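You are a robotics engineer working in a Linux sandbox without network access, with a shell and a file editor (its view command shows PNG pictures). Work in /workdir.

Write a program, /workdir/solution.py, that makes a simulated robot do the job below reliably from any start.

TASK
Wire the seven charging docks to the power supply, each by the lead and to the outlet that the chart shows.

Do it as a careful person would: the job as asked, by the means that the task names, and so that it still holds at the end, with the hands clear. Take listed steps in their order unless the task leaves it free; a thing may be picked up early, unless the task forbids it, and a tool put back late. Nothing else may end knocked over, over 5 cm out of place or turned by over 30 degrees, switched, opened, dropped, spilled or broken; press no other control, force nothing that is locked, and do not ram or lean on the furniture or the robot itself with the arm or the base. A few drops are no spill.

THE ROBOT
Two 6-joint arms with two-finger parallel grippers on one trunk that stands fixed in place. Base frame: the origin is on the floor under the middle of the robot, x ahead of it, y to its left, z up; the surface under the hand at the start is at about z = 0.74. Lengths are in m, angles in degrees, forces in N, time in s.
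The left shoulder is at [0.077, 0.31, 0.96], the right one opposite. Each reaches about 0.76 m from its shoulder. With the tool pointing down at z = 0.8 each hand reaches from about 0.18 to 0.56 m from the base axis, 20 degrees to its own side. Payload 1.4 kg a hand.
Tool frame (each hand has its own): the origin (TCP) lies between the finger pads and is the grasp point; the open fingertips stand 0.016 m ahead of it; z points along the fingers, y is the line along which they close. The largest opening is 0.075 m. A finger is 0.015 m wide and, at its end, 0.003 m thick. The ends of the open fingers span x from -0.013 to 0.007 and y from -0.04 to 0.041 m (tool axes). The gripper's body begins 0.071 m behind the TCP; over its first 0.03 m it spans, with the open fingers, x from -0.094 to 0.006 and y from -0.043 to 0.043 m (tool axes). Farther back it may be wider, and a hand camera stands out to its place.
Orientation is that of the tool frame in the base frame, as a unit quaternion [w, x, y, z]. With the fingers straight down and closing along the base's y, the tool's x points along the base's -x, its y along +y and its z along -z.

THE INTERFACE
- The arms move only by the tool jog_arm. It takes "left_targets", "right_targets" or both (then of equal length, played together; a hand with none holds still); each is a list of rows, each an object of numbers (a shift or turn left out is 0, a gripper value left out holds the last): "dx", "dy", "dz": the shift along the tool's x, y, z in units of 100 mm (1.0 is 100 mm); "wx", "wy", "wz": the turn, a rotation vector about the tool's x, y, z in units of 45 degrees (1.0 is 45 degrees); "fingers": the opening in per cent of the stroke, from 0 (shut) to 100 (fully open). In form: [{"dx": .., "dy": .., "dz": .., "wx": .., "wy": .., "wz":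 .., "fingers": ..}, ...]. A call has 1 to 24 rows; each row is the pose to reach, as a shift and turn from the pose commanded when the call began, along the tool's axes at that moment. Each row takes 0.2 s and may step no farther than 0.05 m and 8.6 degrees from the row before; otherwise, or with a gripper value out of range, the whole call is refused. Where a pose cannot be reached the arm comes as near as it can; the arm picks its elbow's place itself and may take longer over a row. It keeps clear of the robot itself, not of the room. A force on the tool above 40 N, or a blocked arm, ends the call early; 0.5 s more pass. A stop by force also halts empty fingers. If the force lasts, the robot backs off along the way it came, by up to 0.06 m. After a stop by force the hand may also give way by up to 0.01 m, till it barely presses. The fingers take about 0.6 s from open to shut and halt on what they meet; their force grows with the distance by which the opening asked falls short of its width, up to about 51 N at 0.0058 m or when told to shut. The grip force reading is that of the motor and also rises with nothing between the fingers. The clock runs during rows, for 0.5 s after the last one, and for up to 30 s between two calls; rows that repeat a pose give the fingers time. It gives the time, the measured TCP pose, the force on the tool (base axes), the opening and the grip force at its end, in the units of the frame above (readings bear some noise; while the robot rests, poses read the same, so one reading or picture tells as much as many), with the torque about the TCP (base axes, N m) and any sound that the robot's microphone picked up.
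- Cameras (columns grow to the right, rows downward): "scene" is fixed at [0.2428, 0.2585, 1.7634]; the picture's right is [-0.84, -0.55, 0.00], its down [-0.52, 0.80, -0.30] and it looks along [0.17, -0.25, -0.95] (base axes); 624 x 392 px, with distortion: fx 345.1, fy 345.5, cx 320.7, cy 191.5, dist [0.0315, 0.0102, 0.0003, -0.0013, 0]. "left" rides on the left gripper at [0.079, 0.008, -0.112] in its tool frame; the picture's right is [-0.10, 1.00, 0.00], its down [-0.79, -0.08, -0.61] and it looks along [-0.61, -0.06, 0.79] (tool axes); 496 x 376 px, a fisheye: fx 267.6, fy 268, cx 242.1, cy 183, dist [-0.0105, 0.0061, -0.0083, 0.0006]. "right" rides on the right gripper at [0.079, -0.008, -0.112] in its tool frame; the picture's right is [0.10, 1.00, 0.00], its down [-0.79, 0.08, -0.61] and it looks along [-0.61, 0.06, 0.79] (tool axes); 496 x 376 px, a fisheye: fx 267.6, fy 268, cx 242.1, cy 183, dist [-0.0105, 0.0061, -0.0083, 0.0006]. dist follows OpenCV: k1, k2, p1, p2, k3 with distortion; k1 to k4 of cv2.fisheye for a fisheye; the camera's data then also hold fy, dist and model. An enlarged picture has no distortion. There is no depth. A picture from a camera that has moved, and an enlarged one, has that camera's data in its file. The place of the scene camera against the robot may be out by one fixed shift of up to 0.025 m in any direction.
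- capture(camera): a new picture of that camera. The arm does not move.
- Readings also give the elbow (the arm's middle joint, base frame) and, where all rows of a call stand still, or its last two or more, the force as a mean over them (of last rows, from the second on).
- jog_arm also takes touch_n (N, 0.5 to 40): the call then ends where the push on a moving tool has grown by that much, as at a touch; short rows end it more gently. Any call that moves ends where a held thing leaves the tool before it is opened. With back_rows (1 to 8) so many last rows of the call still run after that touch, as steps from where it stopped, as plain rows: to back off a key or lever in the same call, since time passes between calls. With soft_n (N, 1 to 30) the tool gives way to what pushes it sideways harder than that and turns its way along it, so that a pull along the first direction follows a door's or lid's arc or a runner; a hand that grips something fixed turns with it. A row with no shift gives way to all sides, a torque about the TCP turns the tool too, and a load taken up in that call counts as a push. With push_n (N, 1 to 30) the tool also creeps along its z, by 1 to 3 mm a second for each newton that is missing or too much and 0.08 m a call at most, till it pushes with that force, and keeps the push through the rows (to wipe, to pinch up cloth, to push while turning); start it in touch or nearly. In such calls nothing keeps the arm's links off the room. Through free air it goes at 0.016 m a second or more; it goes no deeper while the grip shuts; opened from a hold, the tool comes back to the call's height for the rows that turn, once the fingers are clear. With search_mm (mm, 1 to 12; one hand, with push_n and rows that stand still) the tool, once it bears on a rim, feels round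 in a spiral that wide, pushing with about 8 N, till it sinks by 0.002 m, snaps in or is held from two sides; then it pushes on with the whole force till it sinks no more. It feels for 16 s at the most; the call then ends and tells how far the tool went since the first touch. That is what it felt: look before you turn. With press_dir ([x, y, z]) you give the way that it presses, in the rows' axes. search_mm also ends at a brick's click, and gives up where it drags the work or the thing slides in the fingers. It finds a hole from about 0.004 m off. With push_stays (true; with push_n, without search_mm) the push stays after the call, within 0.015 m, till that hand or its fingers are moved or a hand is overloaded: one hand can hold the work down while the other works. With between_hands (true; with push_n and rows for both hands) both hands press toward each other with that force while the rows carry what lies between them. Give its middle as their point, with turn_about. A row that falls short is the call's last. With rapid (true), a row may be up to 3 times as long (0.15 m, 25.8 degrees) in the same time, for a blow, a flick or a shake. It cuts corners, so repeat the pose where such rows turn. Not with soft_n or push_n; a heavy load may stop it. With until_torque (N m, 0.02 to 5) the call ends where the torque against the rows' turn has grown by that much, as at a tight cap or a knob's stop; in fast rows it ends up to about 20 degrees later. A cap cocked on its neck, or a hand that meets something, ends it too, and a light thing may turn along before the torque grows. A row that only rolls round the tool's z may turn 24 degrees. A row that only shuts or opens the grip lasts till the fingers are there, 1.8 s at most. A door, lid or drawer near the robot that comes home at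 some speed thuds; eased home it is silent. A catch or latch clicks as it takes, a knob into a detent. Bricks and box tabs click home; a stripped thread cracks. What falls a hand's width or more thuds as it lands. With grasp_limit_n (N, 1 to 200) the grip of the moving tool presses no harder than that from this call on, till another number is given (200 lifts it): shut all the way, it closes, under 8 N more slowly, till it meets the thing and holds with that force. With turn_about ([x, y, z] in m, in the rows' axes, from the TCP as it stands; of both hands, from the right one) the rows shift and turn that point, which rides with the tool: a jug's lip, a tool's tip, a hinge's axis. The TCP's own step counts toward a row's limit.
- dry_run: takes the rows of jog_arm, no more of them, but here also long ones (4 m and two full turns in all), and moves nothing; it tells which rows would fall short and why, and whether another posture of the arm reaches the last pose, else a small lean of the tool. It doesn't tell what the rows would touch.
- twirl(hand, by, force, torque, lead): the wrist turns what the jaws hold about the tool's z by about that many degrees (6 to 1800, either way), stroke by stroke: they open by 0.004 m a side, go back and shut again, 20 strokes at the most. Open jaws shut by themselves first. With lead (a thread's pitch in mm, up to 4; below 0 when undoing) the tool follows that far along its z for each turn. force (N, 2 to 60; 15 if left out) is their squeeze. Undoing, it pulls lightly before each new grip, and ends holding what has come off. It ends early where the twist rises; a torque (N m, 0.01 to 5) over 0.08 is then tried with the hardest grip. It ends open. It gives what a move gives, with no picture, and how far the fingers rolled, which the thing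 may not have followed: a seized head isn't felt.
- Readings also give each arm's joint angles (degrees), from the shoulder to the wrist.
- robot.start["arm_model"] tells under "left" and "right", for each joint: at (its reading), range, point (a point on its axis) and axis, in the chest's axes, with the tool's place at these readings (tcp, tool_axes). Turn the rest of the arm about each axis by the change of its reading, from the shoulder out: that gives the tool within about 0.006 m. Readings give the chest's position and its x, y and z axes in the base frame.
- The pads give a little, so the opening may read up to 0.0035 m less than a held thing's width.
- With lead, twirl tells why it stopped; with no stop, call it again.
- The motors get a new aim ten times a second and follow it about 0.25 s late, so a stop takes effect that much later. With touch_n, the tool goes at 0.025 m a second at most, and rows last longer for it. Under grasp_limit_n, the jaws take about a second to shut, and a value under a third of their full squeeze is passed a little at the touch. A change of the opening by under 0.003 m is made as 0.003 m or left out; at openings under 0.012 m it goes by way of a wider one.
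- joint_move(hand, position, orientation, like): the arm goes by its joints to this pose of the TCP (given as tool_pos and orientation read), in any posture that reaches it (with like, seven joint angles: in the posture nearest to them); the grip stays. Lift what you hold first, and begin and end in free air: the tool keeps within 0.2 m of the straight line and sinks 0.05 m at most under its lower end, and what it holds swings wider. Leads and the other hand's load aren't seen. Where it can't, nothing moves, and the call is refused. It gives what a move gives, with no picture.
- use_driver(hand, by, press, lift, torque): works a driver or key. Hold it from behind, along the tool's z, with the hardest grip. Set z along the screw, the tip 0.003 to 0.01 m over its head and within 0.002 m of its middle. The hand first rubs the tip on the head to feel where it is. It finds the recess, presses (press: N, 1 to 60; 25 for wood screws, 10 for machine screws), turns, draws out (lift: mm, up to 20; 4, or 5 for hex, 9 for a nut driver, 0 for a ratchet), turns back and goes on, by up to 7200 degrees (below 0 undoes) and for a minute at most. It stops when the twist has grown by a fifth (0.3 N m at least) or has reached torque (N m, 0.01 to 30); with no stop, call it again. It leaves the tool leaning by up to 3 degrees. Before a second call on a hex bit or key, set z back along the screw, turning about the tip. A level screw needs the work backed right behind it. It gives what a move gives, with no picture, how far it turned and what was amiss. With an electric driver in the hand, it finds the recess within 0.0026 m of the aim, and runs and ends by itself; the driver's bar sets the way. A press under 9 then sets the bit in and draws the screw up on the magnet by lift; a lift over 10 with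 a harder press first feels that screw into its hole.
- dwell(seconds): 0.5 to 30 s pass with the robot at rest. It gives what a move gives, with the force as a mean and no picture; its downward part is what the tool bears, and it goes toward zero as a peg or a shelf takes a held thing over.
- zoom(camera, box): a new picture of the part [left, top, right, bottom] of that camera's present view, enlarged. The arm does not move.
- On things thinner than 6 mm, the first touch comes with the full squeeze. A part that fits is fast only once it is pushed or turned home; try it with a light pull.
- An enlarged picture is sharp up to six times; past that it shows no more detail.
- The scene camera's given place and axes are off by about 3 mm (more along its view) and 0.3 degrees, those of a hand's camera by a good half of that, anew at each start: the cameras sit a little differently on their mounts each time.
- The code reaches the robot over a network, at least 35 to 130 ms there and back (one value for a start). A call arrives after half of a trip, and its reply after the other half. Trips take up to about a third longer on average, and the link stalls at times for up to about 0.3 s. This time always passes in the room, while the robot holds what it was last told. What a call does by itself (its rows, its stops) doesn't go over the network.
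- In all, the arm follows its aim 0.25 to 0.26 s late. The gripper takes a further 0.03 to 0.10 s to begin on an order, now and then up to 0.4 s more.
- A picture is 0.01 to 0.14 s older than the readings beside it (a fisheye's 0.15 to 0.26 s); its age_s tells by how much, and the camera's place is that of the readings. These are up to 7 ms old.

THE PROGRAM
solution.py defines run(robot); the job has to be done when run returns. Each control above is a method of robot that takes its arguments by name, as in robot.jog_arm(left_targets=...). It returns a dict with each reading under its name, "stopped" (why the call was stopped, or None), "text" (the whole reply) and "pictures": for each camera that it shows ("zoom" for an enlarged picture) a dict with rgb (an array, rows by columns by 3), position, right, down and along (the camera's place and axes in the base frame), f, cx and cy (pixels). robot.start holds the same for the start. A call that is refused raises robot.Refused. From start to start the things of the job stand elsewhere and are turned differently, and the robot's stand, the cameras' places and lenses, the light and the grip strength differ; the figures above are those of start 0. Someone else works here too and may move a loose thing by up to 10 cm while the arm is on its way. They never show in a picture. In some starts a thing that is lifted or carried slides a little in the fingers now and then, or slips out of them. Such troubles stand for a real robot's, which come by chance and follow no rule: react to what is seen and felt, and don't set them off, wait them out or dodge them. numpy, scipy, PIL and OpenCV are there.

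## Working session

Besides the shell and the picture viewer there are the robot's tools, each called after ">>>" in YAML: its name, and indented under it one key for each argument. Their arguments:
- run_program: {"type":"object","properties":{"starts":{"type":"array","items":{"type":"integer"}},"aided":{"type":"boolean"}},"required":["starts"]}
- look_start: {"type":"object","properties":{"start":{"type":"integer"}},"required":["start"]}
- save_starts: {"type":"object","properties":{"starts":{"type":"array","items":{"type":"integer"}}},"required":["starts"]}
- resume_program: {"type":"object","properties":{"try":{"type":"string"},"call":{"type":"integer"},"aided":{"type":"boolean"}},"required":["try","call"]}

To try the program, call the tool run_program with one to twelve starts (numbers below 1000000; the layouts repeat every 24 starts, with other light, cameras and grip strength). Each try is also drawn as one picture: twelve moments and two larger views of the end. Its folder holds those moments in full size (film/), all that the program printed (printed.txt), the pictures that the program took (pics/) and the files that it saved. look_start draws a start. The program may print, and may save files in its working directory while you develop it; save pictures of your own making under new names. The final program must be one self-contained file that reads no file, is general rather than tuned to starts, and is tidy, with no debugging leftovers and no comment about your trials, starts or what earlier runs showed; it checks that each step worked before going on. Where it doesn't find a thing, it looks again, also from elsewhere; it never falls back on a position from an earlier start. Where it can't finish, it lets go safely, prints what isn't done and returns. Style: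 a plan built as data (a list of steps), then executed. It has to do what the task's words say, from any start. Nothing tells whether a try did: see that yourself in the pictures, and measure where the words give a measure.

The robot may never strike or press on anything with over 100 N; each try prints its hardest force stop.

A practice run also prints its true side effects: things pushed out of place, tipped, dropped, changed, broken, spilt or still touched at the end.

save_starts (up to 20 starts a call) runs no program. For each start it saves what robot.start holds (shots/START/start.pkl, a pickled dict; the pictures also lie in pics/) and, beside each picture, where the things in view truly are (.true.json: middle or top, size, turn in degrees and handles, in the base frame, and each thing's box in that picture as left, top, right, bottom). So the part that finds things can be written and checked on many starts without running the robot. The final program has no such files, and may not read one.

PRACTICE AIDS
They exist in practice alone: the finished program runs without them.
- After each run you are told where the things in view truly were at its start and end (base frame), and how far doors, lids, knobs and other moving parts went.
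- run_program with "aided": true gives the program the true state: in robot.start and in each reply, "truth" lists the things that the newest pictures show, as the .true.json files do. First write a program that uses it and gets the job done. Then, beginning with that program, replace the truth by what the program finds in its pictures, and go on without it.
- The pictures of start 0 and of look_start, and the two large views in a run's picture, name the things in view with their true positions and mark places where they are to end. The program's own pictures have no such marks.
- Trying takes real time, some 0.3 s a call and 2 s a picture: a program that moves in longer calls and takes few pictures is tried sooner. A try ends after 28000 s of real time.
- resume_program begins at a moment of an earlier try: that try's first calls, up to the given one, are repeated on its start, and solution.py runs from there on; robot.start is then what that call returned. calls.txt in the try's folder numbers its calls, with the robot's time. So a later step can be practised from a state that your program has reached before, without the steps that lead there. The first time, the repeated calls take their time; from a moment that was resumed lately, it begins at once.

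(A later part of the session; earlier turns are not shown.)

```bash
cd /workdir; for s in 6 21; do echo == $s; cat runs/012_start$s/printed.txt | cut -c1-170 | grep -v "survey\|hover\|held" | head -150; done
```

```text
== 6
[c0 v-1] ===== get_bearings ('left',) 0
[c92 v9] ===== get_bearings ('right',) 0
[c154 v19] ===== connect ('red', 'outlet 1') 0
[c173 v21] choice left (3.8 318.4 -18.6 h34.6 p-0.8) tilt 30 reverse False direct True flanks 0.0 back 0.0 along 0.009000000000000001
[c184 v22] down [1.7  0.47 1.6 ]
[c185 v22] grip 0.0134
[c211 v25] socket 0.74 [0.   1.8  0.17] tip [-11.88  -0.34  -1.09]
[c215 v25] near [-5.7  -0.37  0.03]
[c216 v25] poke [ 3.32 -0.28 -1.48]
[c217 v25]   push (3, 4) [5.91 0.75 0.26]  
[c218 v25]   push (7, 10, 12, 12) [11.82  2.83  1.2 ]  
[c219 v25]   push (15, 18, 20, 20) [20.13  4.27  2.75] snap 
[c230 v26] shortfall outlet 1 (3.0 -0.5 0.7 h-1.0 p-0.6) 1.0
[c232 v26] ===== connect ('green', 'outlet 2') 0
[c244 v28] choice right (-42.4 -6.0 -18.6 h-22.7 p0.4) tilt 30 reverse False direct True flanks 0.0 back 0.0 along 0.009000000000000001
[c255 v29] down [ 0.25 -0.34  0.88]
[c256 v29] grip 0.0134
[c279 v32] socket 0.75 [ 0.   -0.25  0.7 ] tip [-15.97  -1.49  -2.16]
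[c283 v32] near [-4.55  0.24  0.05]
[c284 v32] poke [4.97 1.91 0.59]
[c285 v32]   push (3, 4) [ 6.96 -1.12  0.84]  
[c286 v32]   push (7, 10, 12, 12) [11.67 -4.29  2.47]  
[c287 v32]   push (15, 18, 20, 20) [20.97 -7.1   3.78] snap 
[c291 v33] shortfall outlet 2 (3.3 2.3 1.2 h0.5 p0.3) 1.0
[c293 v33] ===== connect ('white', 'outlet 4') 0
[c297 v35] choice right (-68.5 -78.7 -17.0 h2.4 p-3.1) tilt 30 reverse False direct True flanks 0.0 back 0.0 along 0.009000000000000001
[c311 v36] down [ 1.32 -0.53 -0.63]
[c312 v36] grip 0.0134
[c338 v39] socket 0.79 [ 0.   -0.36  0.47] tip [-14.17  -0.    -2.55]
[c344 v39] near [-3.86  1.34  0.46]
[c345 v39] poke [ 2.69 -0.22 -0.66]
[c346 v39]   push (3, 4) [ 4.31 -1.14  0.89]  
[c347 v39]   push (7, 10, 12, 12) [10.94 -3.68  2.52]  
[c348 v39]   push (15, 18, 20, 20) [14.78 -0.53  1.67] snap stopped in row 4 (right hand): the arm was blocked; the commanded pose is now the measured one
[c352 v40] shortfall outlet 4 (2.3 2.1 1.1 h-0.5 p0.5) 1.0
[c354 v40] ===== connect ('blue', 'outlet 3') 0
[c389 v45] choice right (-130.7 183.5 -18.3 h-48.8 p-1.4) tilt 30 reverse False direct True flanks 1.0 back 0.02 along 0.009000000000000001
[c404 v46] down [0.51 2.08 0.19]
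[c405 v46] grip 0.0134
[c431 v49] socket 0.85 [ 0.   -0.44  0.58] tip [-13.41  -2.49  -3.18]
[c433 v49] near [0.17 0.52 0.03]
[c434 v49] poke [ 5.2  -0.76 -0.7 ]
[c435 v49]   push (3, 4) [ 6.44 -1.54  0.95]  
[c436 v49]   push (7, 10, 12, 12) [12.13 -3.86  2.16]  
[c437 v49]   push (15, 18, 20, 20) [16.71 -0.3   0.65] snap stopped in row 4 (right hand): the arm was blocked; the commanded pose is now the measured one
[c447 v50] shortfall outlet 3 (3.2 2.6 1.0 h0.3 p0.0) 1.0
[c449 v50] ===== connect ('purple', 'outlet 5') 0
[c460 v52] choice right (25.7 -262.8 -17.6 h-12.5 p-0.1) tilt 30 reverse False direct True flanks 0.0 back 0.0 along 0.009000000000000001
[c471 v53] down [ 1.75 -3.15  3.06]
[c472 v53] grip 0.0134
[c490 v56] socket 0.76 [-0.   -0.01 -0.35] tip [-13.56  -3.68  -0.38]
[c499 v56] near [-2.1  -1.14 -0.38]
[c500 v56] poke [ 3.52 -0.59 -0.18]
[c501 v56]   push (3, 4) [ 4.54 -1.19  1.87]  
[c502 v56]   push (7, 10, 12, 12) [ 6.8  -0.32  1.08]  stopped in row 4 (right hand): the arm was blocked; the commanded pose is now the measured one
[c505 v57] socket 0.74 [ 0.   -0.32  0.17] tip [-12.53   2.66  -1.83]
[c510 v57] near [ 0.32 -0.6   0.4 ]
[c511 v57] poke [ 1.92 -0.68 -2.74]
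[c512 v57]   push (3, 4) [ 6.12 -1.51  0.97]  
[c513 v57]   push (7, 10, 12, 12) [10.77 -3.03  2.73]  
[c514 v57]   push (15, 18, 20, 20) [14.11 -0.36  1.2 ] snap stopped in row 4 (right hand): the arm was blocked; the commanded pose is now the measured one
[c518 v58] shortfall outlet 5 (2.5 2.4 0.7 h-0.1 p0.4) 1.0
[c520 v58] ===== connect ('orange', 'outlet 6') 0
[c538 v60] choice right (-56.4 -196.2 -18.4 h-30.0 p-0.6) tilt 30 reverse False direct True flanks 0.0 back 0.0 along 0.009000000000000001
[c552 v61] down [ 4.15 -0.98  1.59]
[c553 v61] grip 0.0134
[c565 v64] socket 0.59 [ 0.   0.1 -0. ] tip [-12.42  -0.94   0.17]
[c569 v64] near [-4.19 -0.23  0.1 ]
[c570 v64] poke [ 2.18 -0.9  -0.5 ]
[c571 v64]   push (3, 4) [ 4.43 -0.83  1.49]  
[c572 v64]   push (7, 10, 12, 12) [ 5.66 -0.13  0.9 ]  stopped in row 4 (right hand): the arm was blocked; the commanded pose is now the measured one
[c579 v65] socket 0.73 [ 0.    0.04 -0.12] tip [-13.73   0.27  -1.72]
[c582 v65] near [-2.57  0.29 -0.35]
[c583 v65] poke [ 2.7  -0.76 -1.23]
[c584 v65]   push (3, 4) [ 4.03 -1.17  1.13]  
[c585 v65]   push (7, 10, 12, 12) [ 7.17 -0.26  0.66]  stopped in row 4 (right hand): the arm was blocked; the commanded pose is now the measured one
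[c586 v65]   push (15, 18, 20, 20) [13.12 -0.56  1.32] snap stopped in row 7 (right hand): the arm was blocked; the commanded pose is now the measured one
[c597 v66] shortfall outlet 6 (2.6 2.4 0.8 h-0.2 p1.3) 1.0
[c599 v66] ===== connect ('yellow', 'outlet 7') 0
[c605 v68] choice right (-103.3 92.1 -17.6 h-18.6 p-0.3) tilt 30 reverse False direct True flanks 0.24 back 0.0 along 0.011
[c613 v69] down [2.62 2.5  1.23]
[c614 v69] grip 0.0137
[c640 v72] socket 0.67 [ 0.   -0.2   0.31] tip [-12.43   2.65   1.08]
[c644 v72] near [-6.78  0.03  0.28]
[c645 v72] poke [ 3.63 -1.4  -1.27]
[c646 v72]   push (3, 4) [ 5.56 -0.47  1.08]  
[c647 v72]   push (7, 10, 12, 12) [6.73 0.48 0.33]  stopped in row 4 (right hand): the arm was blocked; the commanded pose is now the measured one
[c652 v73] socket 0.79 [ 0.    0.38 -0.03] tip [-13.81  -0.53  -0.64]
[c657 v73] near [-4.56  0.82  0.06]
[c658 v73] poke [4.36 0.79 0.03]
[c659 v73]   push (3, 4) [ 4.51 -0.3   1.4 ]  
[c660 v73]   push (7, 10, 12, 12) [ 6.66 -0.25  0.6 ]  stopped in row 4 (right hand): the arm was blocked; the commanded pose is now the measured one
[c665 v74] socket 0.78 [0.   0.69 2.08] tip [-14.    -0.42  -3.56]
[c668 v74] near [-1.41  0.58  0.5 ]
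[c669 v74] poke [ 3.24  0.61 -0.25]
[c670 v74]   push (3, 4) [ 4.06 -0.11  2.09]  
[c671 v74]   push (7, 10, 12, 12) [ 6.61 -1.17  3.84]  
[c676 v75] socket 0.79 [ 0.    0.67 -1.94] tip [-13.99  -0.55   1.66]
[c679 v75] near [-6.56 -0.1  -0.32]
[c680 v75] poke [ 3.11 -0.89  1.05]
[c681 v75]   push (3, 4) [ 5.69 -0.37  2.54]  
[c682 v75]   push (7, 10, 12, 12) [ 7.78 -0.57  2.37]  stopped in row 4 (right hand): the arm was blocked; the commanded pose is now the measured one
[c692 v76] socket 0.78 [0.   2.44 0.21] tip [-12.88  -2.73  -0.49]
[c697 v76] near [-1.7   0.29 -0.12]
[c698 v76] poke [2.93 0.42 0.08]
[c699 v76]   push (3, 4) [4.19 0.02 2.13]  
[c700 v76]   push (7, 10, 12, 12) [ 9.15 -3.85  3.14]  
[c701 v76]   push (15, 18, 20, 20) [ 9.82 -2.6   1.55]  stopped in row 4 (right hand): the arm was blocked; the commanded pose is now the measured one
[c702 v76]   push (12, 18, 23, 25, 25) [14.57 -2.72  2.49] snap stopped in row 9 (right hand): the arm was blocked; the commanded pose is now the measured one
[c713 v77] shortfall outlet 7 (3.5 2.7 0.9 h-0.3 p0.6) 1.0
[c715 v77] ===== connect ('yellow', 'mister dock') 0
[c726 v79] choice right (-91.5 132.1 -17.5 h25.6 p-1.9) tilt 30 reverse False direct True flanks 0.0 back 0.06 along 0.009000000000000001
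[c741 v80] down [ 3.36 -0.12  0.79]
[c742 v80] grip 0.0134
[c751 v81] relay to (-80.0 100.0 -17.5 h30.0 p0.0)
[c769 v83] choice right (-75.2 100.2 -17.6 h26.7 p-1.1) tilt 30 reverse False direct True flanks 0.0 back 0.0 along 0.009000000000000001
[c782 v84] down [2.72 0.55 0.55]
[c783 v84] grip 0.0134
[c797 v87] socket 0.47 [0.   0.55 1.03] tip [-12.99   0.18   1.87]
[c801 v87] near [-11.06  -0.51  -0.23]
[c802 v87] poke [4.48 1.95 1.35]
[c803 v87]   push (3, 4) [5.85 1.57 2.91]  
[c804 v87]   push (7, 10, 12, 12) [5.08 2.26 1.95]  stopped in row 4 (right hand): the arm was blocked; the commanded pose is now the measured one
[c814 v88] socket 0.78 [-0.    0.53  1.1 ] tip [-15.36  -0.76  -4.06]
[c820 v88] near [-1.08  0.65  0.12]
[c821 v88] poke [4.58 1.13 0.35]
[c822 v88]   push (3, 4) [ 5.11 -0.73  0.7 ]  
[c823 v88]   push (7, 10, 12, 12) [ 9.63 -2.02  2.48]  
[c824 v88]   push (15, 18, 20, 20) [14.88 -0.46  0.74] snap stopped in row 4 (right hand): the arm was blocked; the commanded pose is now the measured one
[c835 v89] shortfall mister dock (4.4 3.6 1.5 h-0.3 p1.5) 1.0
[c837 v89] ===== connect ('orange', 'pager dock') 0
[c850 v91] choice right (-41.2 -151.9 -18.4 h-42.2 p-0.2) tilt 30 reverse False direct True flanks 0.74 back 0.0 along 0.009000000000000001
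[c865 v92] down [8.92 1.44 5.31]
[c866 v92] grip 0.0132
[c885 v95] socket 0.65 [-0.    3.76  2.18] tip [-15.23  -2.95  -1.52]
[c890 v95] near [-7.7   0.43 -0.21]
[c891 v95] poke [4.26 1.31 1.4 ]
[c892 v95]   push (3, 4) [6.13 0.89 3.48]  
[c893 v95]   push (7, 10, 12, 12) [8.16 2.49 5.03]  
[c903 v96] socket 0.76 [-0.    2.85  1.98] tip [-12.85  -0.21  -2.7 ]
[c907 v96] near [-2.9   0.32  0.35]
[c908 v96] poke [ 4.37 -1.05  1.5 ]
[c909 v96]   push (3, 4) [6.11 1.72 2.75]  
[c910 v96]   push (7, 10, 12, 12) [10.84  2.59  3.56]  
[c911 v96]   push (15, 18, 20, 20) [15.91  1.74  2.49] snap stopped in row 4 (right hand): the arm was blocked; the commanded pose is now the measured one
[c921 v97] shortfall pager dock (6.4 2.6 1.3 h-1.3 p0.5) 1.0
[c923 v97] ===== connect ('purple', 'battery dock') 0
[c927 v98] TROUBLE no hand can get at the purple plug
[c927 v98] ===== connect ('purple', 'battery dock') 1
[c933 v99] TROUBLE no hand can get at the purple plug
== 21
[c0 v-1] ===== get_bearings ('left',) 0
[c61 v9] ===== get_bearings ('right',) 0
[c153 v19] ===== connect ('red', 'outlet 1') 0
[c167 v21] choice left (-85.4 277.3 -19.2 h9.8 p-0.9) tilt 30 reverse False direct True flanks 0.0 back 0.0 along 0.009000000000000001
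[c180 v22] down [ 2.2  -0.23  1.46]
[c181 v22] grip 0.0136
[c199 v25] socket 0.47 [0.   1.52 0.9 ] tip [-12.23  -1.99   1.93]
[c202 v25] near [-5.33  0.21 -0.01]
[c203 v25] poke [ 3.32 -1.18  1.21]
[c204 v25]   push (3, 4) [ 4.83 -1.04  2.89]  
[c205 v25]   push (7, 10, 12, 12) [ 7.32 -0.31  3.74]  
[c210 v26] socket 0.66 [0.   1.27 0.89] tip [-13.22  -3.45   0.26]
[c215 v26] near [-6.25 -0.01 -0.31]
[c216 v26] poke [ 4.21 -1.24  0.41]
[c217 v26]   push (3, 4) [6.05 0.41 0.31]  
[c218 v26]   push (7, 10, 12, 12) [ 6.58  0.22 -0.13]  stopped in row 4 (left hand): the arm was blocked; the commanded pose is now the measured one
[c221 v27] socket 0.51 [0.   1.47 2.8 ] tip [-10.98  -1.07  -1.83]
[c225 v27] near [-2.83  0.42  0.1 ]
[c226 v27] poke [3.76 0.17 0.11]
[c227 v27]   push (3, 4) [4.46 0.77 1.35]  
[c228 v27]   push (7, 10, 12, 12) [7.28 1.79 2.76]  
[c235 v28] socket 0.64 [ 0.    1.55 -1.21] tip [-11.12  -2.08   1.77]
[c237 v28] near [-3.74  0.21  0.49]
[c238 v28] poke [ 4.59 -0.6  -0.33]
[c239 v28]   push (3, 4) [5.55 0.38 2.17]  
[c240 v28]   push (7, 10, 12, 12) [9.79 1.2  3.65]  
[c241 v28]   push (15, 18, 20, 20) [14.01  0.13  2.48] snap stopped in row 4 (left hand): the arm was blocked; the commanded pose is now the measured one
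[c245 v29] shortfall outlet 1 (1.8 -1.2 0.6 h0.2 p0.9) 1.0
[c247 v29] ===== connect ('green', 'outlet 2') 0
[c258 v31] choice left (-33.8 29.6 -17.9 h-0.6 p-0.3) tilt 30 reverse False direct True flanks 0.0 back 0.0 along 0.009000000000000001
[c271 v32] down [0.33 0.08 1.16]
[c272 v32] grip 0.0136
[c281 v35] socket 0.73 [0.   1.05 0.85] tip [-12.94  -1.39  -2.01]
[c287 v35] near [-2.84  0.12 -0.25]
[c288 v35] poke [4.85 0.9  0.56]
[c289 v35]   push (3, 4) [6.73 1.08 1.85]  
[c290 v35]   push (7, 10, 12, 12) [9.56 2.36 2.83]  
[c297 v36] socket 0.73 [0.   1.18 0.67] tip [-11.55  -1.53  -1.13]
[c303 v36] near [-4.6   0.25 -0.09]
[c304 v36] poke [ 5.55 -0.11  1.35]
[c305 v36]   push (3, 4) [6.9  0.44 2.02]  
[c306 v36]   push (7, 10, 12, 12) [11.58  1.48  1.66]  
[c307 v36]   push (15, 18, 20, 20) [15.99  0.21  0.97] snap stopped in row 4 (left hand): the arm was blocked; the commanded pose is now the measured one
[c311 v37] shortfall outlet 2 (2.8 -1.4 0.6 h0.2 p-0.2) 1.0
[c313 v37] ===== connect ('white', 'outlet 4') 0
[c332 v39] choice right (-130.1 -58.2 -17.3 h14.3 p-2.6) tilt 30 reverse False direct True flanks 0.0 back 0.0 along 0.009000000000000001
[c344 v40] down [4.87 3.51 2.2 ]
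[c345 v40] grip 0.0136
[c371 v43] socket 0.46 [ 0.   -1.24  1.49] tip [-9.52  1.7   1.97]
[c380 v43] near [-31.62   0.97   6.66]
[c381 v43] poke [3.08 3.13 3.17]
[c382 v43]   push (3, 4) [ 4.51 -4.43 -7.22]  
[c383 v43]   push (7, 10, 12, 12) [ 4.02 -4.36 -8.25]  stopped in row 4 (right hand): the arm was blocked; the commanded pose is now the measured one
[c393 v44] socket 0.78 [-0.   -1.21  1.47] tip [-15.83  -4.2   -8.26]
[c400 v44] near [ 3.38 -3.47 -3.08]
[c401 v44] poke [ 1.98 -1.26 -2.41]
[c402 v44]   push (3, 4) [4.81 0.87 5.9 ]  
[c403 v44]   push (7, 10, 12, 12) [ 8.03 -0.27  6.89]  
[c404 v44]   push (15, 18, 20, 20) [10.74 -1.17  8.02]  
[c405 v44]   push (12, 18, 23, 25, 25) [5.59 0.83 6.59]  stopped in row 8 (right hand): the arm was blocked; the commanded pose is now the measured one
[c406 v44]   push (12, 18, 24, 30, 30) [7.69 0.11 7.88]  stopped in row 10 (right hand): the arm was blocked; the commanded pose is now the measured one
[c417 v45] shortfall outlet 4 (-7.0 -0.5 -0.3 h0.4 p-0.1) 0.2
[c417 v45] TROUBLE the white plug did not stay in outlet 4
[c422 v45] ===== connect ('white', 'outlet 4') 1
[c440 v47] choice right (-101.7 -102.6 -17.7 h-36.5 p-1.8) tilt 30 reverse False direct True flanks 0.0 back 0.01 along 0.009000000000000001
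[c455 v48] down [ 1.13  0.09 -0.19]
[c456 v48] grip 0.0136
[c482 v51] socket 0.73 [ 0.   -0.62  0.86] tip [-11.96  -1.6   -0.13]
[c485 v51] near [-2.39 -0.27  0.06]
[c486 v51] poke [ 4.22 -0.25 -0.6 ]
[c487 v51]   push (3, 4) [ 7.05 -0.71  0.15]  
[c488 v51]   push (7, 10, 12, 12) [10.93 -1.59  1.18]  
[c489 v51]   push (15, 18, 20, 20) [15.38 -0.45  0.52] snap stopped in row 4 (right hand): the arm was blocked; the commanded pose is now the measured one
[c500 v52] shortfall outlet 4 (2.6 2.0 1.1 h0.1 p0.2) 1.0
[c502 v52] ===== connect ('blue', 'outlet 3') 0
[c520 v54] choice left (-77.9 176.7 -19.6 h-1.4 p-1.0) tilt 30 reverse False direct True flanks 0.0 back 0.0 along 0.009000000000000001
[c529 v55] down [ 8.14 -2.53  2.96]
[c530 v55] grip 0.0136
[c539 v58] socket 0.35 [0.   0.94 1.21] tip [-8.14 -0.62  2.04]
[c545 v58] near [-6.45 -0.78  0.97]
[c546 v58] poke [ 3.32 -0.27  2.02]
[c547 v58]   push (3, 4) [6.64 0.58 0.51]  
[c548 v58]   push (7, 10, 12, 12) [11.46  1.87  1.71]  
[c549 v58]   push (15, 18, 20, 20) [15.18  2.96  2.45]  
[c550 v58]   push (12, 18, 23, 25, 25) [10.22  0.63  1.1 ]  stopped in row 8 (left hand): the arm was blocked (hand on something outside); the commanded pose is now the m
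[c551 v58]   push (12, 18, 24, 30, 30) [10.48  0.74  1.35]  stopped in row 10 (left hand): the arm was blocked (hand on something outside); the commanded pose is now the 
[c555 v59] shortfall outlet 3 (-1.8 -0.4 0.6 h-2.6 p1.5) 1.0
[c557 v59] ===== connect ('purple', 'outlet 5') 0
[c576 v61] choice right (-138.1 -260.8 -19.4 h-33.3 p-0.0) tilt 30 reverse False direct True flanks 0.0 back 0.0 along 0.009000000000000001
[c591 v62] down [7.74 2.38 1.51]
[c592 v62] grip 0.0136
[c618 v65] socket 0.21 [0. 0. 0.] tip [-5.79  0.42  5.23]
[c624 v65] near [-4.72  0.47  0.76]
[c625 v65] poke [ 2.72 -3.07 -2.31]
[c626 v65]   push (3, 4) [ 6.32 -1.42  0.97]  
[c627 v65]   push (7, 10, 12, 12) [ 7.58 -1.21  0.84]  stopped in row 4 (right hand): the arm was blocked; the commanded pose is now the measured one
[c637 v66] socket 0.8 [ 0.   -1.03  0.55] tip [-17.4   -0.44  -1.8 ]
[c643 v66] near [-7.21  1.68  0.39]
[c644 v66] poke [2.82 0.69 1.45]
[c645 v66]   push (3, 4) [ 4.7  -0.02  2.72]  
[c646 v66]   push (7, 10, 12, 12) [ 8.67 -1.29  1.91]  
[c647 v66]   push (15, 18, 20, 20) [14.11  0.02  0.83] snap stopped in row 4 (right hand): the arm was blocked; the commanded pose is now the measured one
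[c658 v67] shortfall outlet 5 (2.5 1.8 0.5 h-0.1 p0.2) 1.0
[c660 v67] ===== connect ('orange', 'outlet 6') 0
[c678 v69] choice right (-30.7 -172.0 -19.3 h-17.2 p0.2) tilt 30 reverse False direct True flanks 0.0 back 0.0 along 0.009000000000000001
[c689 v70] down [1.44 0.48 1.02]
[c690 v70] grip 0.0136
[c716 v73] socket 0.72 [ 0.   -1.05  0.5 ] tip [-11.81   0.07  -0.67]
[c721 v73] near [-2.37 -0.02  0.04]
[c722 v73] poke [ 3.27  0.02 -0.91]
[c723 v73]   push (3, 4) [ 4.81 -0.17  0.24]  
[c724 v73]   push (7, 10, 12, 12) [ 9.55 -0.68  1.02]  
[c725 v73]   push (15, 18, 20, 20) [10.06 -0.04  0.1 ]  stopped in row 4 (right hand): the arm was blocked; the commanded pose is now the measured one
[c726 v73]   push (12, 18, 23, 25, 25) [15.38 -0.3   1.52] snap stopped in row 9 (right hand): the arm was blocked; the commanded pose is now the measured one
[c737 v74] shortfall outlet 6 (2.2 1.8 0.4 h-0.1 p0.4) 1.0
[c739 v74] ===== connect ('yellow', 'outlet 7') 0
[c757 v76] choice right (-102.7 104.0 -17.3 h1.6 p0.2) tilt 30 reverse False direct True flanks 0.45 back 0.01 along 0.013000000000000001
[c770 v77] down [1.56 0.32 0.04]
[c771 v77] grip 0.0136
[c797 v80] socket 0.84 [ 0.   -1.01 -0.03] tip [-15.88   2.29  -2.34]
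[c803 v80] near [-2.41  0.53  0.18]
[c804 v80] poke [ 2.44 -0.64 -0.34]
[c805 v80]   push (3, 4) [ 6.52 -0.11  2.83]  
[c806 v80]   push (7, 10, 12, 12) [ 9.17 -0.63  4.18]  
[c816 v81] socket 0.81 [ 0.   -1.07  0.25] tip [-13.62   2.    -0.77]
[c818 v81] near [-3.55  0.57  0.09]
[c819 v81] poke [ 3.15 -0.2  -0.07]
[c820 v81]   push (3, 4) [ 6.64 -0.15  3.83]  
[c821 v81]   push (7, 10, 12, 12) [ 9.31 -0.42  5.29]  
[c831 v82] socket 0.69 [ 0.   -0.71  1.93] tip [-12.71   0.97  -3.42]
[c835 v82] near [-0.37  0.25  0.32]
[c836 v82] poke [ 3.66  0.14 -0.69]
[c837 v82]   push (3, 4) [6.98 0.09 3.9 ]  
[c838 v82]   push (7, 10, 12, 12) [ 9.73 -0.36  5.45]  
[c848 v83] socket 0.82 [ 0.   -1.21 -2.07] tip [-12.16   2.06   2.06]
[c850 v83] near [-2.14 -0.13 -0.01]
[c851 v83] poke [ 2.86 -0.8  -0.44]
[c852 v83]   push (3, 4) [7.13 0.25 1.64]  
[c853 v83]   push (7, 10, 12, 12) [12.69  0.29  2.96]  
[c854 v83]   push (15, 18, 20, 20) [13.55  0.84  2.26]  stopped in row 4 (right hand): the arm was blocked; the commanded pose is now the measured one
[c855 v83]   push (12, 18, 23, 25, 25) [18.03  0.55  2.97] snap stopped in row 9 (right hand): the arm was blocked; the commanded pose is now the measured one
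[c866 v84] shortfall outlet 7 (2.5 2.1 0.4 h-0.5 p0.1) 1.0
[c868 v84] ===== connect ('yellow', 'mister dock') 0
[c886 v86] choice right (-82.2 59.8 -17.7 h39.4 p0.2) tilt 30 reverse False direct True flanks 0.0 back 0.0 along 0.009000000000000001
[c900 v87] down [1.76 1.25 1.32]
[c901 v87] grip 0.0136
[c927 v90] socket 0.75 [ 0.   -0.51  0.81] tip [-17.44   0.01  -2.11]
[c930 v90] near [-4.58 -0.38  0.57]
[c931 v90] poke [4.55 0.8  1.32]
[c932 v90]   push (3, 4) [5.74 0.57 1.99]  
```

```bash
cd /workdir; grep -l "search_mm\|push_n" runs/*/solution.py dev/*.py; for r in 008 009 010 011; do echo == $r; cut -c1-220 runs/${r}_start16/printed.txt | grep -v "^$" | tail -45; done
```

```text
runs/008_start16/solution.py
dev/exp1.py
== 008
[c33 v12] trim True (array([-5.42, -0.12,  0.22]), array([-0.26,  0.04,  0.06]))
[c35 v13] push None (array([ 5.65, -2.44, -8.76]), array([-4.21, 10.8 ,  1.49])) 19.699999999999996
time_s: 61.9
right_tool_pos: [0.4722, -0.1241, 0.769]
right_orientation: [0.141, -0.025, 0.989, -0.045]
right_wrist_force: [-12.7, -3.4, 11.3]
right_mean force: [-15.07, -3.82, 4.18]
right_wrist_torque: [0.26, -0.47, 0.05]
right_width: 0.0133
right_finger_force: 60.2
right_joint angles: [25.3, 47.7, 0.0, 85.9, 33.5, 101.1, 21.1]
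right_elbow: [0.255, -0.2079, 1.1381]
right joints allow a turn about the tool's z of: [90.0, -140.0]
the right tool went since the first touch: [0.0018, -0.0006, 0.0007]
[c36 v14] seen [  2.71  -2.73 -10.45] 0.6666666666666666 (array([ 3.94, -2.69, -7.67]), array([-4.17, 10.87,  1.55]))
[c37 v14] open (array([ 4.1 , -4.71, -8.05]), array([-4.4 , 11.01,  1.25])) [-12.9, -4.4, 12.1]
[c39 v15] after [ 4.01 -0.76 -0.93] 0.09259259259259259
[c43 v16] close [-84.2   21.13 -17.41] 22.594854172854607 0.8297616770204287 0.09259259259259259
[c48 v16] trim False [ 42.87  20.25  22.78   6.03 -11.82  -0.94]
[c49 v16] down [ 68.63  37.39  15.49   8.72 -16.68  -0.99] [0.1, 0.4, -0.2]
[c51 v17] grip 0.0 42.5 None
[c53 v18] held [  7.04  -0.05 -10.43  -0.    -0.07  -0.01] 0.0 0.0
[c54 v18] pre (array([-15.32,   2.59,   3.88]), array([0.46, 0.2 , 0.58]))
[c55 v19] bear False [0. 0. 0. 0. 0. 0.]
[c55 v19] seen [-15.87   2.77   4.62] 0.0 (array([-15.92,   2.91,   4.59]), array([0.5 , 0.2 , 0.56]))
[c56 v19] near (array([-4.92,  0.07,  4.87]), array([ 0.47, -0.18,  0.11]))
[c61 v19] trim False (array([-4.08,  1.78,  0.27]), array([ 1.05, -1.  ,  0.64]))
[c63 v20] push None (array([19.38,  0.51,  4.7 ]), array([ 2.47, 10.43,  3.8 ])) 20.10000000000001
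time_s: 109.2
right_tool_pos: [0.5597, -0.1247, 0.8361]
right_orientation: [0.16, -0.03, 0.986, 0.018]
right_wrist_force: [-13.4, 3.3, -0.5]
right_mean force: [-16.61, -3.03, 4.96]
right_wrist_torque: [-0.11, -0.04, -0.01]
right_width: 0.0
right_finger_force: 42.8
right_joint angles: [19.2, 57.7, 0.0, 51.3, 52.7, 93.4, 15.1]
right_elbow: [0.2901, -0.2199, 1.1009]
right joints allow a turn about the tool's z of: [100.0, -130.0]
the right tool went since the first touch: [0.0002, -0.0011, 0.0024]
stops so far: 1, the hardest at 40 N
[c64 v21] seen [19.19  0.43  5.01] 0.0 (array([19.14,  0.32,  4.92]), array([ 2.72, 10.48,  3.9 ]))
[c65 v21] open (array([18.22,  9.27,  5.85]), array([ 4.58, 10.58,  4.75])) [-5.5, 6.1, 1.4]
[c67 v22] after [ 9.62  0.   -0.03] 0.0
real time 107 in calls 99
== 009
[c43 v15]    seen [10.72 -0.67  2.96] 0.7222222222222222
[c44 v15] F 15 [12.17 -0.56  2.24] [ 0.27 -1.06 -0.44] e [ -2.06  -0.82  -5.01 -17.1    5.15  -0.57] W [27.52  5.96 -1.25 -1.38  3.2  -0.53] read [-19.5, -1.2, 0.4] []
[c45 v15] F 18 [ 9.08 -0.08  0.91] [ 0.15 -0.48 -0.01] e [0. 0. 0. 0. 0. 0.] W [-0.  0. -0. -0.  0. -0.] read [-1.3, -0.6, 1.3] ['stops so far: 1', 'stopped in row 2 (right hand): the arm was blocked; the commanded pose 
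[c46 v16]    holes [2 4] [-1.14  6.1  -2.03  5.61]
[c46 v16]    seen [ 8.76 -0.21  1.72] 0.6851851851851852
[c47 v16] F 21 [13.32  0.1   1.27] [ 0.44 -1.43 -0.16] e [0. 0. 0. 0. 0. 0.] W [-0.  0. -0. -0.  0. -0.] read [-0.7, -0.6, 0.4] ['heard: snap', 'stops so far: 2', 'stopped in row 6 (right hand): the arm was blocked; the 
[c48 v16] F 24 [14.78 -0.21  2.34] [ 0.58 -1.9  -0.23] e [0. 0. 0. 0. 0. 0.] W [-0.  0. -0. -0.  0. -0.] read [-2.2, 1.1, 0.5] ['stops so far: 3', 'stopped in row 6 (right hand): the arm was blocked; the commanded pose i
[c49 v17]    holes [] []
[c49 v17]    seen [13.8  -0.32  2.41] 0.6481481481481481
[c50 v17] relaxed [12.41  0.12  0.51] [ 0.55 -1.32 -0.13] e [-0.05 -0.21  0.15 -0.26  0.08 -0.07] W [-1.78 -1.16  0.4   0.25 -0.45  0.12] read [-1.2, 1.0, 1.0] ['stops so far: 3']
[c51 v18]    holes [2 4] [-0.44  5.99 -1.73  5.56]
[c51 v18]    seen [12.4  -0.07  1.86] 0.6111111111111112
[c52 v18] open [12.51  0.22  0.51] [ 0.55 -1.32 -0.13] e [-0.06 -0.23  0.19 -0.28  0.08 -0.07] W [-2.15 -1.38  0.42  0.3  -0.54  0.14] read [-1.0, 0.7, 0.2] ['stops so far: 3']
[c54 v19] after [11.63 -0.02 -0.03] 1.0
[c57 v20] close [-94.1   33.02 -17.09] 9.310147654702684 3.7725550921264253 0.2962962962962963
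[c62 v20] trim False [-0.15  0.2  31.94  0.84 -0.06 -0.35]
[c63 v20] down [ 3.15  1.66 -1.71  0.07 -0.63  0.03] [0.4, -1.0, 3.8]
[c64 v20] grip 0.0017 59.4 None
[c66 v21] held [ 6.29  2.66 -9.76  0.   -3.48 -1.59] 0.07407407407407407 0.0015
[c67 v21] pre (array([-22.03,   0.65,  -0.05]), array([-0.1 ,  2.09,  0.43]))
[c68 v22] bear False [0. 0. 0. 0. 0. 0.]
[c68 v22] seen [-24.23   3.61   0.23] 0.12962962962962962 (array([-22.22,   0.28,   0.7 ]), array([-0.09,  2.07,  0.38]))
[c69 v22] near (array([-12.79,  -1.41,  -4.34]), array([-0.27,  1.6 ,  0.16]))
[c74 v22] trim False (array([-10.38,  -3.23,  -3.11]), array([-1.33,  0.78, -0.7 ]))
real time 122 in calls 112
Traceback (most recent call last):
  File "solution.py", line 799, in run
    _run(_Rec(robot))
    ~~~~^^^^^^^^^^^^^
  File "solution.py", line 749, in run
    shot()
    ~~~~^^
  File "solution.py", line 746, in shot
    holes=find_holes(v); which,px=pair_up(v,holes,8)
                                  ~~~~~~~^^^^^^^^^^^
  File "solution.py", line 200, in pair_up
    near = gaps.min(axis=1) < tolerance
           ~~~~~~~~^^^^^^^^
ValueError: zero-size array to reduction operation minimum which has no identity
== 010
[c19 v8] [(array([-71.  , -23.56, -19.11]), np.float64(22.660536812609262), np.float64(1.0)), (array([-88.84,  19.19, -19.12]), np.float64(22.76853401803327), np.float64(1.0))]
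real time 28 in calls 23
Traceback (most recent call last):
  File "solution.py", line 811, in run
    _run(_Rec(robot))
    ~~~~^^^^^^^^^^^^^
  File "solution.py", line 718, in run
    arm.move(tool_pose(plug[:3,3]+[dx,0,0.09],tilt*DEG))
    ~~~~~~~~^^^^^^^^^^^^^^^^^^^^^^^^^^^^^^^^^^^^^^^^^^^^
  File "solution.py", line 609, in move
    raise Trouble(f"the {self.name} arm does not reach there")
<run_path>.Trouble: the right arm does not reach there
== 011
[c152 v52] poke [ 3.    0.02 -2.56] [-0.36  0.28  0.2 ] e [-0.56  1.26 -0.75 -0.74 -0.66 -0.46] read [-6.0, -1.4, 3.3]  
[c153 v53]    seen [4] [ 2.46  0.75 -2.75] [ 2.73  0.84 -2.11] 0.57
[c154 v53]   F 3 [ 3.7  -0.11 -1.95] [-0.33  0.28  0.09] e [-0.46  0.28 -0.85 -4.38  1.07  0.08] read [-5.3, -2.2, 1.6]  
[c155 v54]    seen [4] [ 2.96  0.74 -2.98] [ 3.23  0.72 -2.42] 0.59
[c156 v54]   F -3 [-20.71  -7.42 -17.07] [-1.6   3.92  0.65] e [ 0.36 -0.84  0.36  0.92 -0.65  0.49] read [3.9, 1.2, -1.8]  
[c157 v54] back [-12.39  -0.94  -5.  ] [-0.07  0.08  0.04] e [ 0.33 -1.56  0.94 -1.2   0.84  0.58] read [6.2, 3.0, -3.4]  
[c161 v54] near [-4.47 -0.48 -0.49] [0.8  0.77 0.28] e [ 0.02 -0.02 -0.02 -1.63  0.85 -0.05] read [-1.3, -0.9, -0.1]  
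[c162 v55]    seen [4] [-5.23  0.12 -1.2 ] [-4.94  0.17 -0.62] 0.7
[c163 v55] poke [ 1.07  0.22 -0.98] [-0.22  0.9   0.11] e [ 0.14  1.12 -0.68 -0.76  1.   -0.69] read [-5.6, -3.6, 1.4]  
[c164 v56]    seen [4] [-0.01 -0.59 -1.72] [ 0.3  -0.58 -1.18] 0.67
[c165 v56]   F 6 [ 5.01 -0.82  0.91] [-0.09  0.17 -0.32] e [-0.54 -0.54 -0.97 -8.15  2.39 -0.11] read [-6.3, -0.2, -1.5]  
[c166 v57]    seen [4] [ 3.95 -0.09 -0.63] [ 4.21 -0.06  0.05] 0.65
[c167 v57]   F 10 [ 7.19 -1.22  1.67] [ 0.05 -0.3  -0.4 ] e [ -1.18  -0.4   -3.19 -12.13   3.81  -0.28] read [-10.6, -0.7, -1.2]  
[c168 v58]    seen [4] [ 5.65 -0.26 -0.85] [ 5.95 -0.3  -0.3 ] 0.52
[c169 v58]   F 13 [10.89 -1.41  1.75] [ 0.2  -0.78 -0.47] e [ -1.5   -0.77  -4.2  -15.14   4.92  -0.27] read [-19.5, -3.4, -0.3]  
[c170 v59]    seen [4] [ 8.85 -0.37 -1.31] [ 9.11 -0.28 -1.08] 0.46
[c171 v59]   F 15 [12.21 -1.14  1.82] [ 0.23 -0.89 -0.58] e [ -1.86  -0.89  -4.99 -17.43   5.58  -0.47] read [-22.5, -4.5, 0.2]  
[c172 v60]    seen [] [11.79 -1.14  2.56] [12.04 -1.3   2.75] 0.46
[c173 v60]   F 15 [12.51 -1.14  1.82] [ 0.23 -0.89 -0.58] e [ -1.85  -0.93  -4.9  -17.47   5.58  -0.45] read [-23.1, -3.9, 0.8]  
[c174 v61]    seen [] [12.01 -1.16  2.59] [12.27 -1.19  2.68] 0.46
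[c175 v61]   F 16 [12.93 -1.21  1.97] [ 0.15 -1.   -0.72] e [ -2.02  -1.09  -5.11 -18.7    5.79  -0.57] read [-23.9, -4.6, 0.1]  
[c176 v62]    seen [] [12.78 -1.46  2.44] [13.01 -1.47  2.57] 0.48
[c177 v62]   F 17 [13.45 -1.21  2.34] [ 0.15 -1.14 -0.72] e [ -2.14  -1.19  -5.38 -19.82   6.14  -0.54] read [-26.1, -3.9, 0.2]  
[c178 v63]    seen [] [13.34 -1.39  2.8 ] [13.55 -1.34  3.07] 0.48
[c179 v63]   F 18 [13.75 -1.2   2.44] [ 0.15 -1.14 -0.72] e [ -2.26  -1.35  -5.55 -21.12   6.54  -0.53] read [-27.6, -4.1, 0.0]  
[c180 v64]    seen [] [13.69 -1.42  2.9 ] [13.95 -1.47  2.99] 0.48
[c181 v64]   F 19 [14.38 -1.44  2.4 ] [ 0.18 -1.25 -0.83] e [ -2.35  -1.51  -5.8  -22.23   6.89  -0.59] read [-27.4, -3.9, -0.3]  
[c182 v65]    seen [] [14.05 -1.36  3.12] [14.26 -1.25  3.35] 0.48
[c183 v65]   F 20 [ 9.93 -0.9   1.06] [ 0.05 -0.42 -0.39] e [0. 0. 0. 0. 0. 0.] read [-2.1, -0.4, 0.8]  stopped in row 2 (right hand): the arm was blocked (hand on something outside); the commanded pose is now the measur
[c184 v66]    seen [4] [ 8.12  0.11 -0.38] [ 8.32 -0.04 -0.22] 0.48
[c185 v66]   F 21 [ 9.63 -0.89  0.85] [ 0.11 -0.41 -0.62] e [0. 0. 0. 0. 0. 0.] read [-2.3, 0.2, 0.8]  stopped in row 6 (right hand): the arm was blocked (hand on something outside); the commanded pose is now the measure
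[c186 v67]    seen [4] [ 8.14  0.06 -0.44] [ 8.35  0.11 -0.22] 0.46
[c187 v67] relaxed [ 8.69 -0.55  0.33] [ 0.08 -0.19 -0.51] e [-0.02 -0.14  0.08 -0.02  0.04 -0.05] read [-2.2, -0.3, -0.2]  
[c188 v68]    seen [4] [ 7.92  0.13 -0.35] [ 8.15  0.02 -0.2 ] 0.46
[c189 v68]   F -4 [ 6.31  1.32 -0.36] [ 0.21  0.18 -0.12] e [ 0.23  0.25  0.87  4.93 -1.54 -0.46] read [0.5, 0.4, -0.8]  
[c190 v69]    seen [4] [6.16 0.53 0.38] [6.39 0.49 0.51] 0.44
[c191 v69]   F -8 [ 3.61  1.52 -1.38] [-0.08  0.76  0.03] e [ 0.59  0.7   2.01  9.21 -3.13 -0.44] read [3.6, -0.9, 0.0]  
[c192 v70]    seen [4] [4.19 0.97 1.13] [4.46 0.81 1.27] 0.46
[c193 v70]   F -12 [-44.62  -7.69 -19.67] [-2.6  10.58  1.74] e [ 0.36  1.29  1.38  5.91 -2.28 -0.22] read [1.5, -0.6, 5.0]  
[c194 v71]    seen [] [-45.65  -8.03 -19.27] [-45.34  -7.96 -18.76] 0.61
[c195 v71] relaxed [-42.84  -9.03 -18.85] [-2.62 10.33  1.39] e [ 0.19 -0.09  0.17  0.27 -0.26 -0.11] read [-1.1, -0.3, 0.7]  
[c196 v72]    seen [3] [-43.29  -8.9  -19.1 ] [-42.93  -8.82 -18.58] 0.63
[c197 v72] open [-42.64  -9.23 -18.74] [-2.62 10.33  1.39] e [ 0.22 -0.09  0.2   0.24 -0.25 -0.07] read [-1.4, -0.9, -0.8]  
[c200 v73] after [ 8.98  0.   -0.03] 0.018518518518518517
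real time 379 in calls 358
```

```bash
cd /workdir; python3 - <<'E'
import json,glob,numpy as np,collections
np.set_printoptions(suppress=True,precision=0,linewidth=200)
for s in range(24):
    T=collections.defaultdict(list)
    for f in glob.glob(f'/workdir/shots/{s}/pics/*.true.json'):
        d=json.load(open(f))
        for t in d['things']:
            if all(np.abs(np.array(t.get('centre',t.get('top')))-np.array(u.get('centre',u.get('top')))).max()>0.002 for u in T[t['name']]): T[t['name']].append(t)
    if s==0:
        for k,v in T.items():
            if 'plug' not in k and 'lead' not in k: print(k,[{a:b for a,b in t.items() if a not in('box','name')} for t in v])
E
```

```text
(no output)
```

```bash
cd /workdir; cat dev/t3.py | head -30; python3 - <<'E'
import json,glob,numpy as np,collections
np.set_printoptions(suppress=True,precision=0,linewidth=200)
for s in range(24):
    T=collections.defaultdict(list)
    for f in glob.glob(f'/workdir/shots/{s}/pics/*.true.json'):
        d=json.load(open(f))
        for t in d['things']:
            if all(np.abs(np.array(t['centre'])-np.array(u['centre'])).max()>0.002 for u in T[t['name']]): T[t['name']].append(t)
    out=[]
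    for c in 'red blue yellow green white orange purple'.split():
        P=T[c+' plug']
        if P:
            m=np.mean([p['centre'] for p in P],0)*1000
            L=T[c+' lead']; ln=0
            if L:
                C=np.array(L[0]['corners'])[:,:2]*1000; ln=max(np.linalg.norm(a-b) for a in C for b in C)
            out.append('%s%d(%d,%d h%d L%d)'%(c[0],len(P),m[0],m[1],(P[0]['yaw']-90),ln))
    print(s,' '.join(out))
E
```

```text
import sys; sys.path.insert(0,'/workdir/dev')
from lib0 import *; import json,glob
from holes0 import cam
np.set_printoptions(suppress=True,precision=2,linewidth=170)
log=pickle.load(open('runs/006_start16/log.pkl','rb'))
st=log[0][2]; K=Kin(st,'right')
def cp(p): c,R=cam(p); return pose(ortho(R),c)
X=np.linalg.inv(K.T0)@cp(st['pictures']['right']); print(X[:3]*[1,1,1,1000])
Tc=pose(tool_R(30,0),[0.42,-0.15,0.82]); q0=K.ik(Tc,K.at)[0]
fs=sorted(glob.glob('runs/005_start16/pics/*zoom.json'))
prev=None
for d,f in zip([0,0,0.3,0.6,0.9,1.2,1.5,1.8,2.1,2.2,2.3,2.4,2.4,2.4,2.1,1.8,1.5,1.2,0.9,0.6,0.3,0,-0.3,-0.6,-0.9,-0.9],fs):
    q=np.degrees(K.ik(cp(json.load(open(f)))@np.linalg.inv(X),q0)[0]-q0)
    print(d,q,d-q)
# stiffness
log=pickle.load(open('runs/004_start16/log.pkl','rb'))
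A=[];B=[]
for n,k,r in log:
    if n=='joint_move' and k['hand']=='right': Tc=pose(mat(k['orientation']),k['position'])
    if n=='jog_arm' and 'right_targets' in k:
        q=rq(r,'right'); e=K.ik(Tc,q)[0]-K.ik(rpose(r,'right'),q)[0]
        tau=K.fk(q,True)[1].T@np.r_[r['right_mean force'],r['right_wrist_torque']]
        A.append(e);B.append(tau); print(np.degrees(e),tau)
0 r2(499,218 h21 L179) b2(371,163 h4 L176) y2(451,71 h1 L174) g2(425,-12 h6 L176) w2(405,-114 h-6 L176)
1 r2(358,96 h32 L175) b2(462,20 h21 L176) y2(404,-67 h3 L173) g2(460,-151 h-10 L177) w2(391,-238 h0 L175)
2 r2(474,177 h22 L175) b2(363,54 h-10 L173) y2(444,-30 h-11 L173) g2(393,-120 h-4 L176) w2(370,-209 h0 L176)
3 r2(508,206 h23 L177) b2(432,180 h2 L177) y2(386,79 h13 L173) g2(460,49 h11 L179) w2(402,-97 h24 L175)
4 r2(519,226 h32 L176) b2(452,154 h-8 L177) y2(411,69 h-9 L172) g2(404,-19 h-9 L176) w2(421,-121 h-12 L176)
5 r2(415,265 h21 L175) b2(533,235 h13 L177) y2(378,81 h7 L174) g2(397,-2 h0 L176) w2(390,-102 h18 L178)
6 r2(510,175 h34 L174) b2(379,85 h-37 L176) y2(393,-10 h-21 L173) g2(457,-103 h-22 L176) w2(425,-221 h2 L177)
7 r2(504,270 h7 L175) b2(367,155 h34 L178) y2(436,111 h-18 L178) g2(447,12 h-26 L177) w2(390,-119 h-20 L176)
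8 r2(491,162 h-5 L177) b2(429,63 h-34 L176) y2(435,-37 h12 L173) g2(448,-130 h10 L176) w2(438,-220 h16 L176)
9 r2(387,104 h-27 L177) b2(460,16 h11 L177) y2(369,-90 h7 L173) g2(465,-114 h16 L178) w2(435,-254 h17 L176)
10 r2(371,180 h10 L175) b2(445,53 h12 L176) y2(370,-29 h-13 L173) g2(451,-68 h8 L178) w2(372,-192 h8 L177)
11 r2(514,177 h18 L176) b2(417,130 h-1 L177) y2(404,10 h4 L173) g2(470,26 h1 L176) w2(399,-148 h9 L176)
12 r2(499,241 h35 L178) b2(389,156 h-20 L176) y2(395,72 h-3 L173) g2(452,-15 h-36 L182) w2(391,-117 h-13 L176)
13 r2(370,212 h17 L176) b2(474,166 h-22 L167) y2(382,48 h-198 L171) g2(452,-14 h-22 L176) w2(449,-114 h-19 L176)
14 r2(335,255 h36 L176) b2(499,213 h-36 L175) y2(435,72 h-42 L175) g2(385,-25 h-8 L176) w2(465,-114 h19 L178)
15 r2(365,251 h36 L174) b2(507,236 h11 L169) y2(410,92 h24 L173) g2(412,-4 h12 L177) w2(443,-89 h3 L177)
16 r2(510,126 h12 L167) b2(383,66 h-18 L175) y2(441,4 h-2 L173) g2(419,-121 h23 L177) w2(378,-211 h15 L177)
17 r2(500,167 h-3 L178) b2(391,107 h-30 L176) y2(405,15 h-31 L174) g2(422,-79 h3 L176) w2(433,-167 h-2 L176)
18 r2(512,245 h-7 L174) b2(385,154 h2 L176) y2(461,143 h-11 L180) g2(426,-23 h-13 L177) w2(438,-112 h-11 L177)
19 r2(498,162 h20 L175) b2(464,61 h-15 L176) y2(402,-36 h-3 L174) g2(423,-123 h-5 L176) w2(418,-211 h9 L176)
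20 r2(524,91 h14 L176) b2(379,14 h-8 L176) y2(407,-87 h8 L173) g2(425,-176 h2 L176) w2(384,-268 h11 L178)
21 r2(404,281 h10 L175) b2(415,180 h-1 L176) y2(390,61 h2 L174) g2(458,-13 h-1 L177) w2(369,-102 h14 L176)
22 r2(504,193 h18 L175) b2(389,119 h17 L176) y2(461,58 h-8 L167) g2(413,-59 h-23 L175) w2(438,-153 h27 L176)
23 r2(501,272 h-1 L174) b2(462,167 h23 L167) y2(394,86 h-34 L173) g2(458,25 h-16 L181) w2(458,-86 h18 L176)
```

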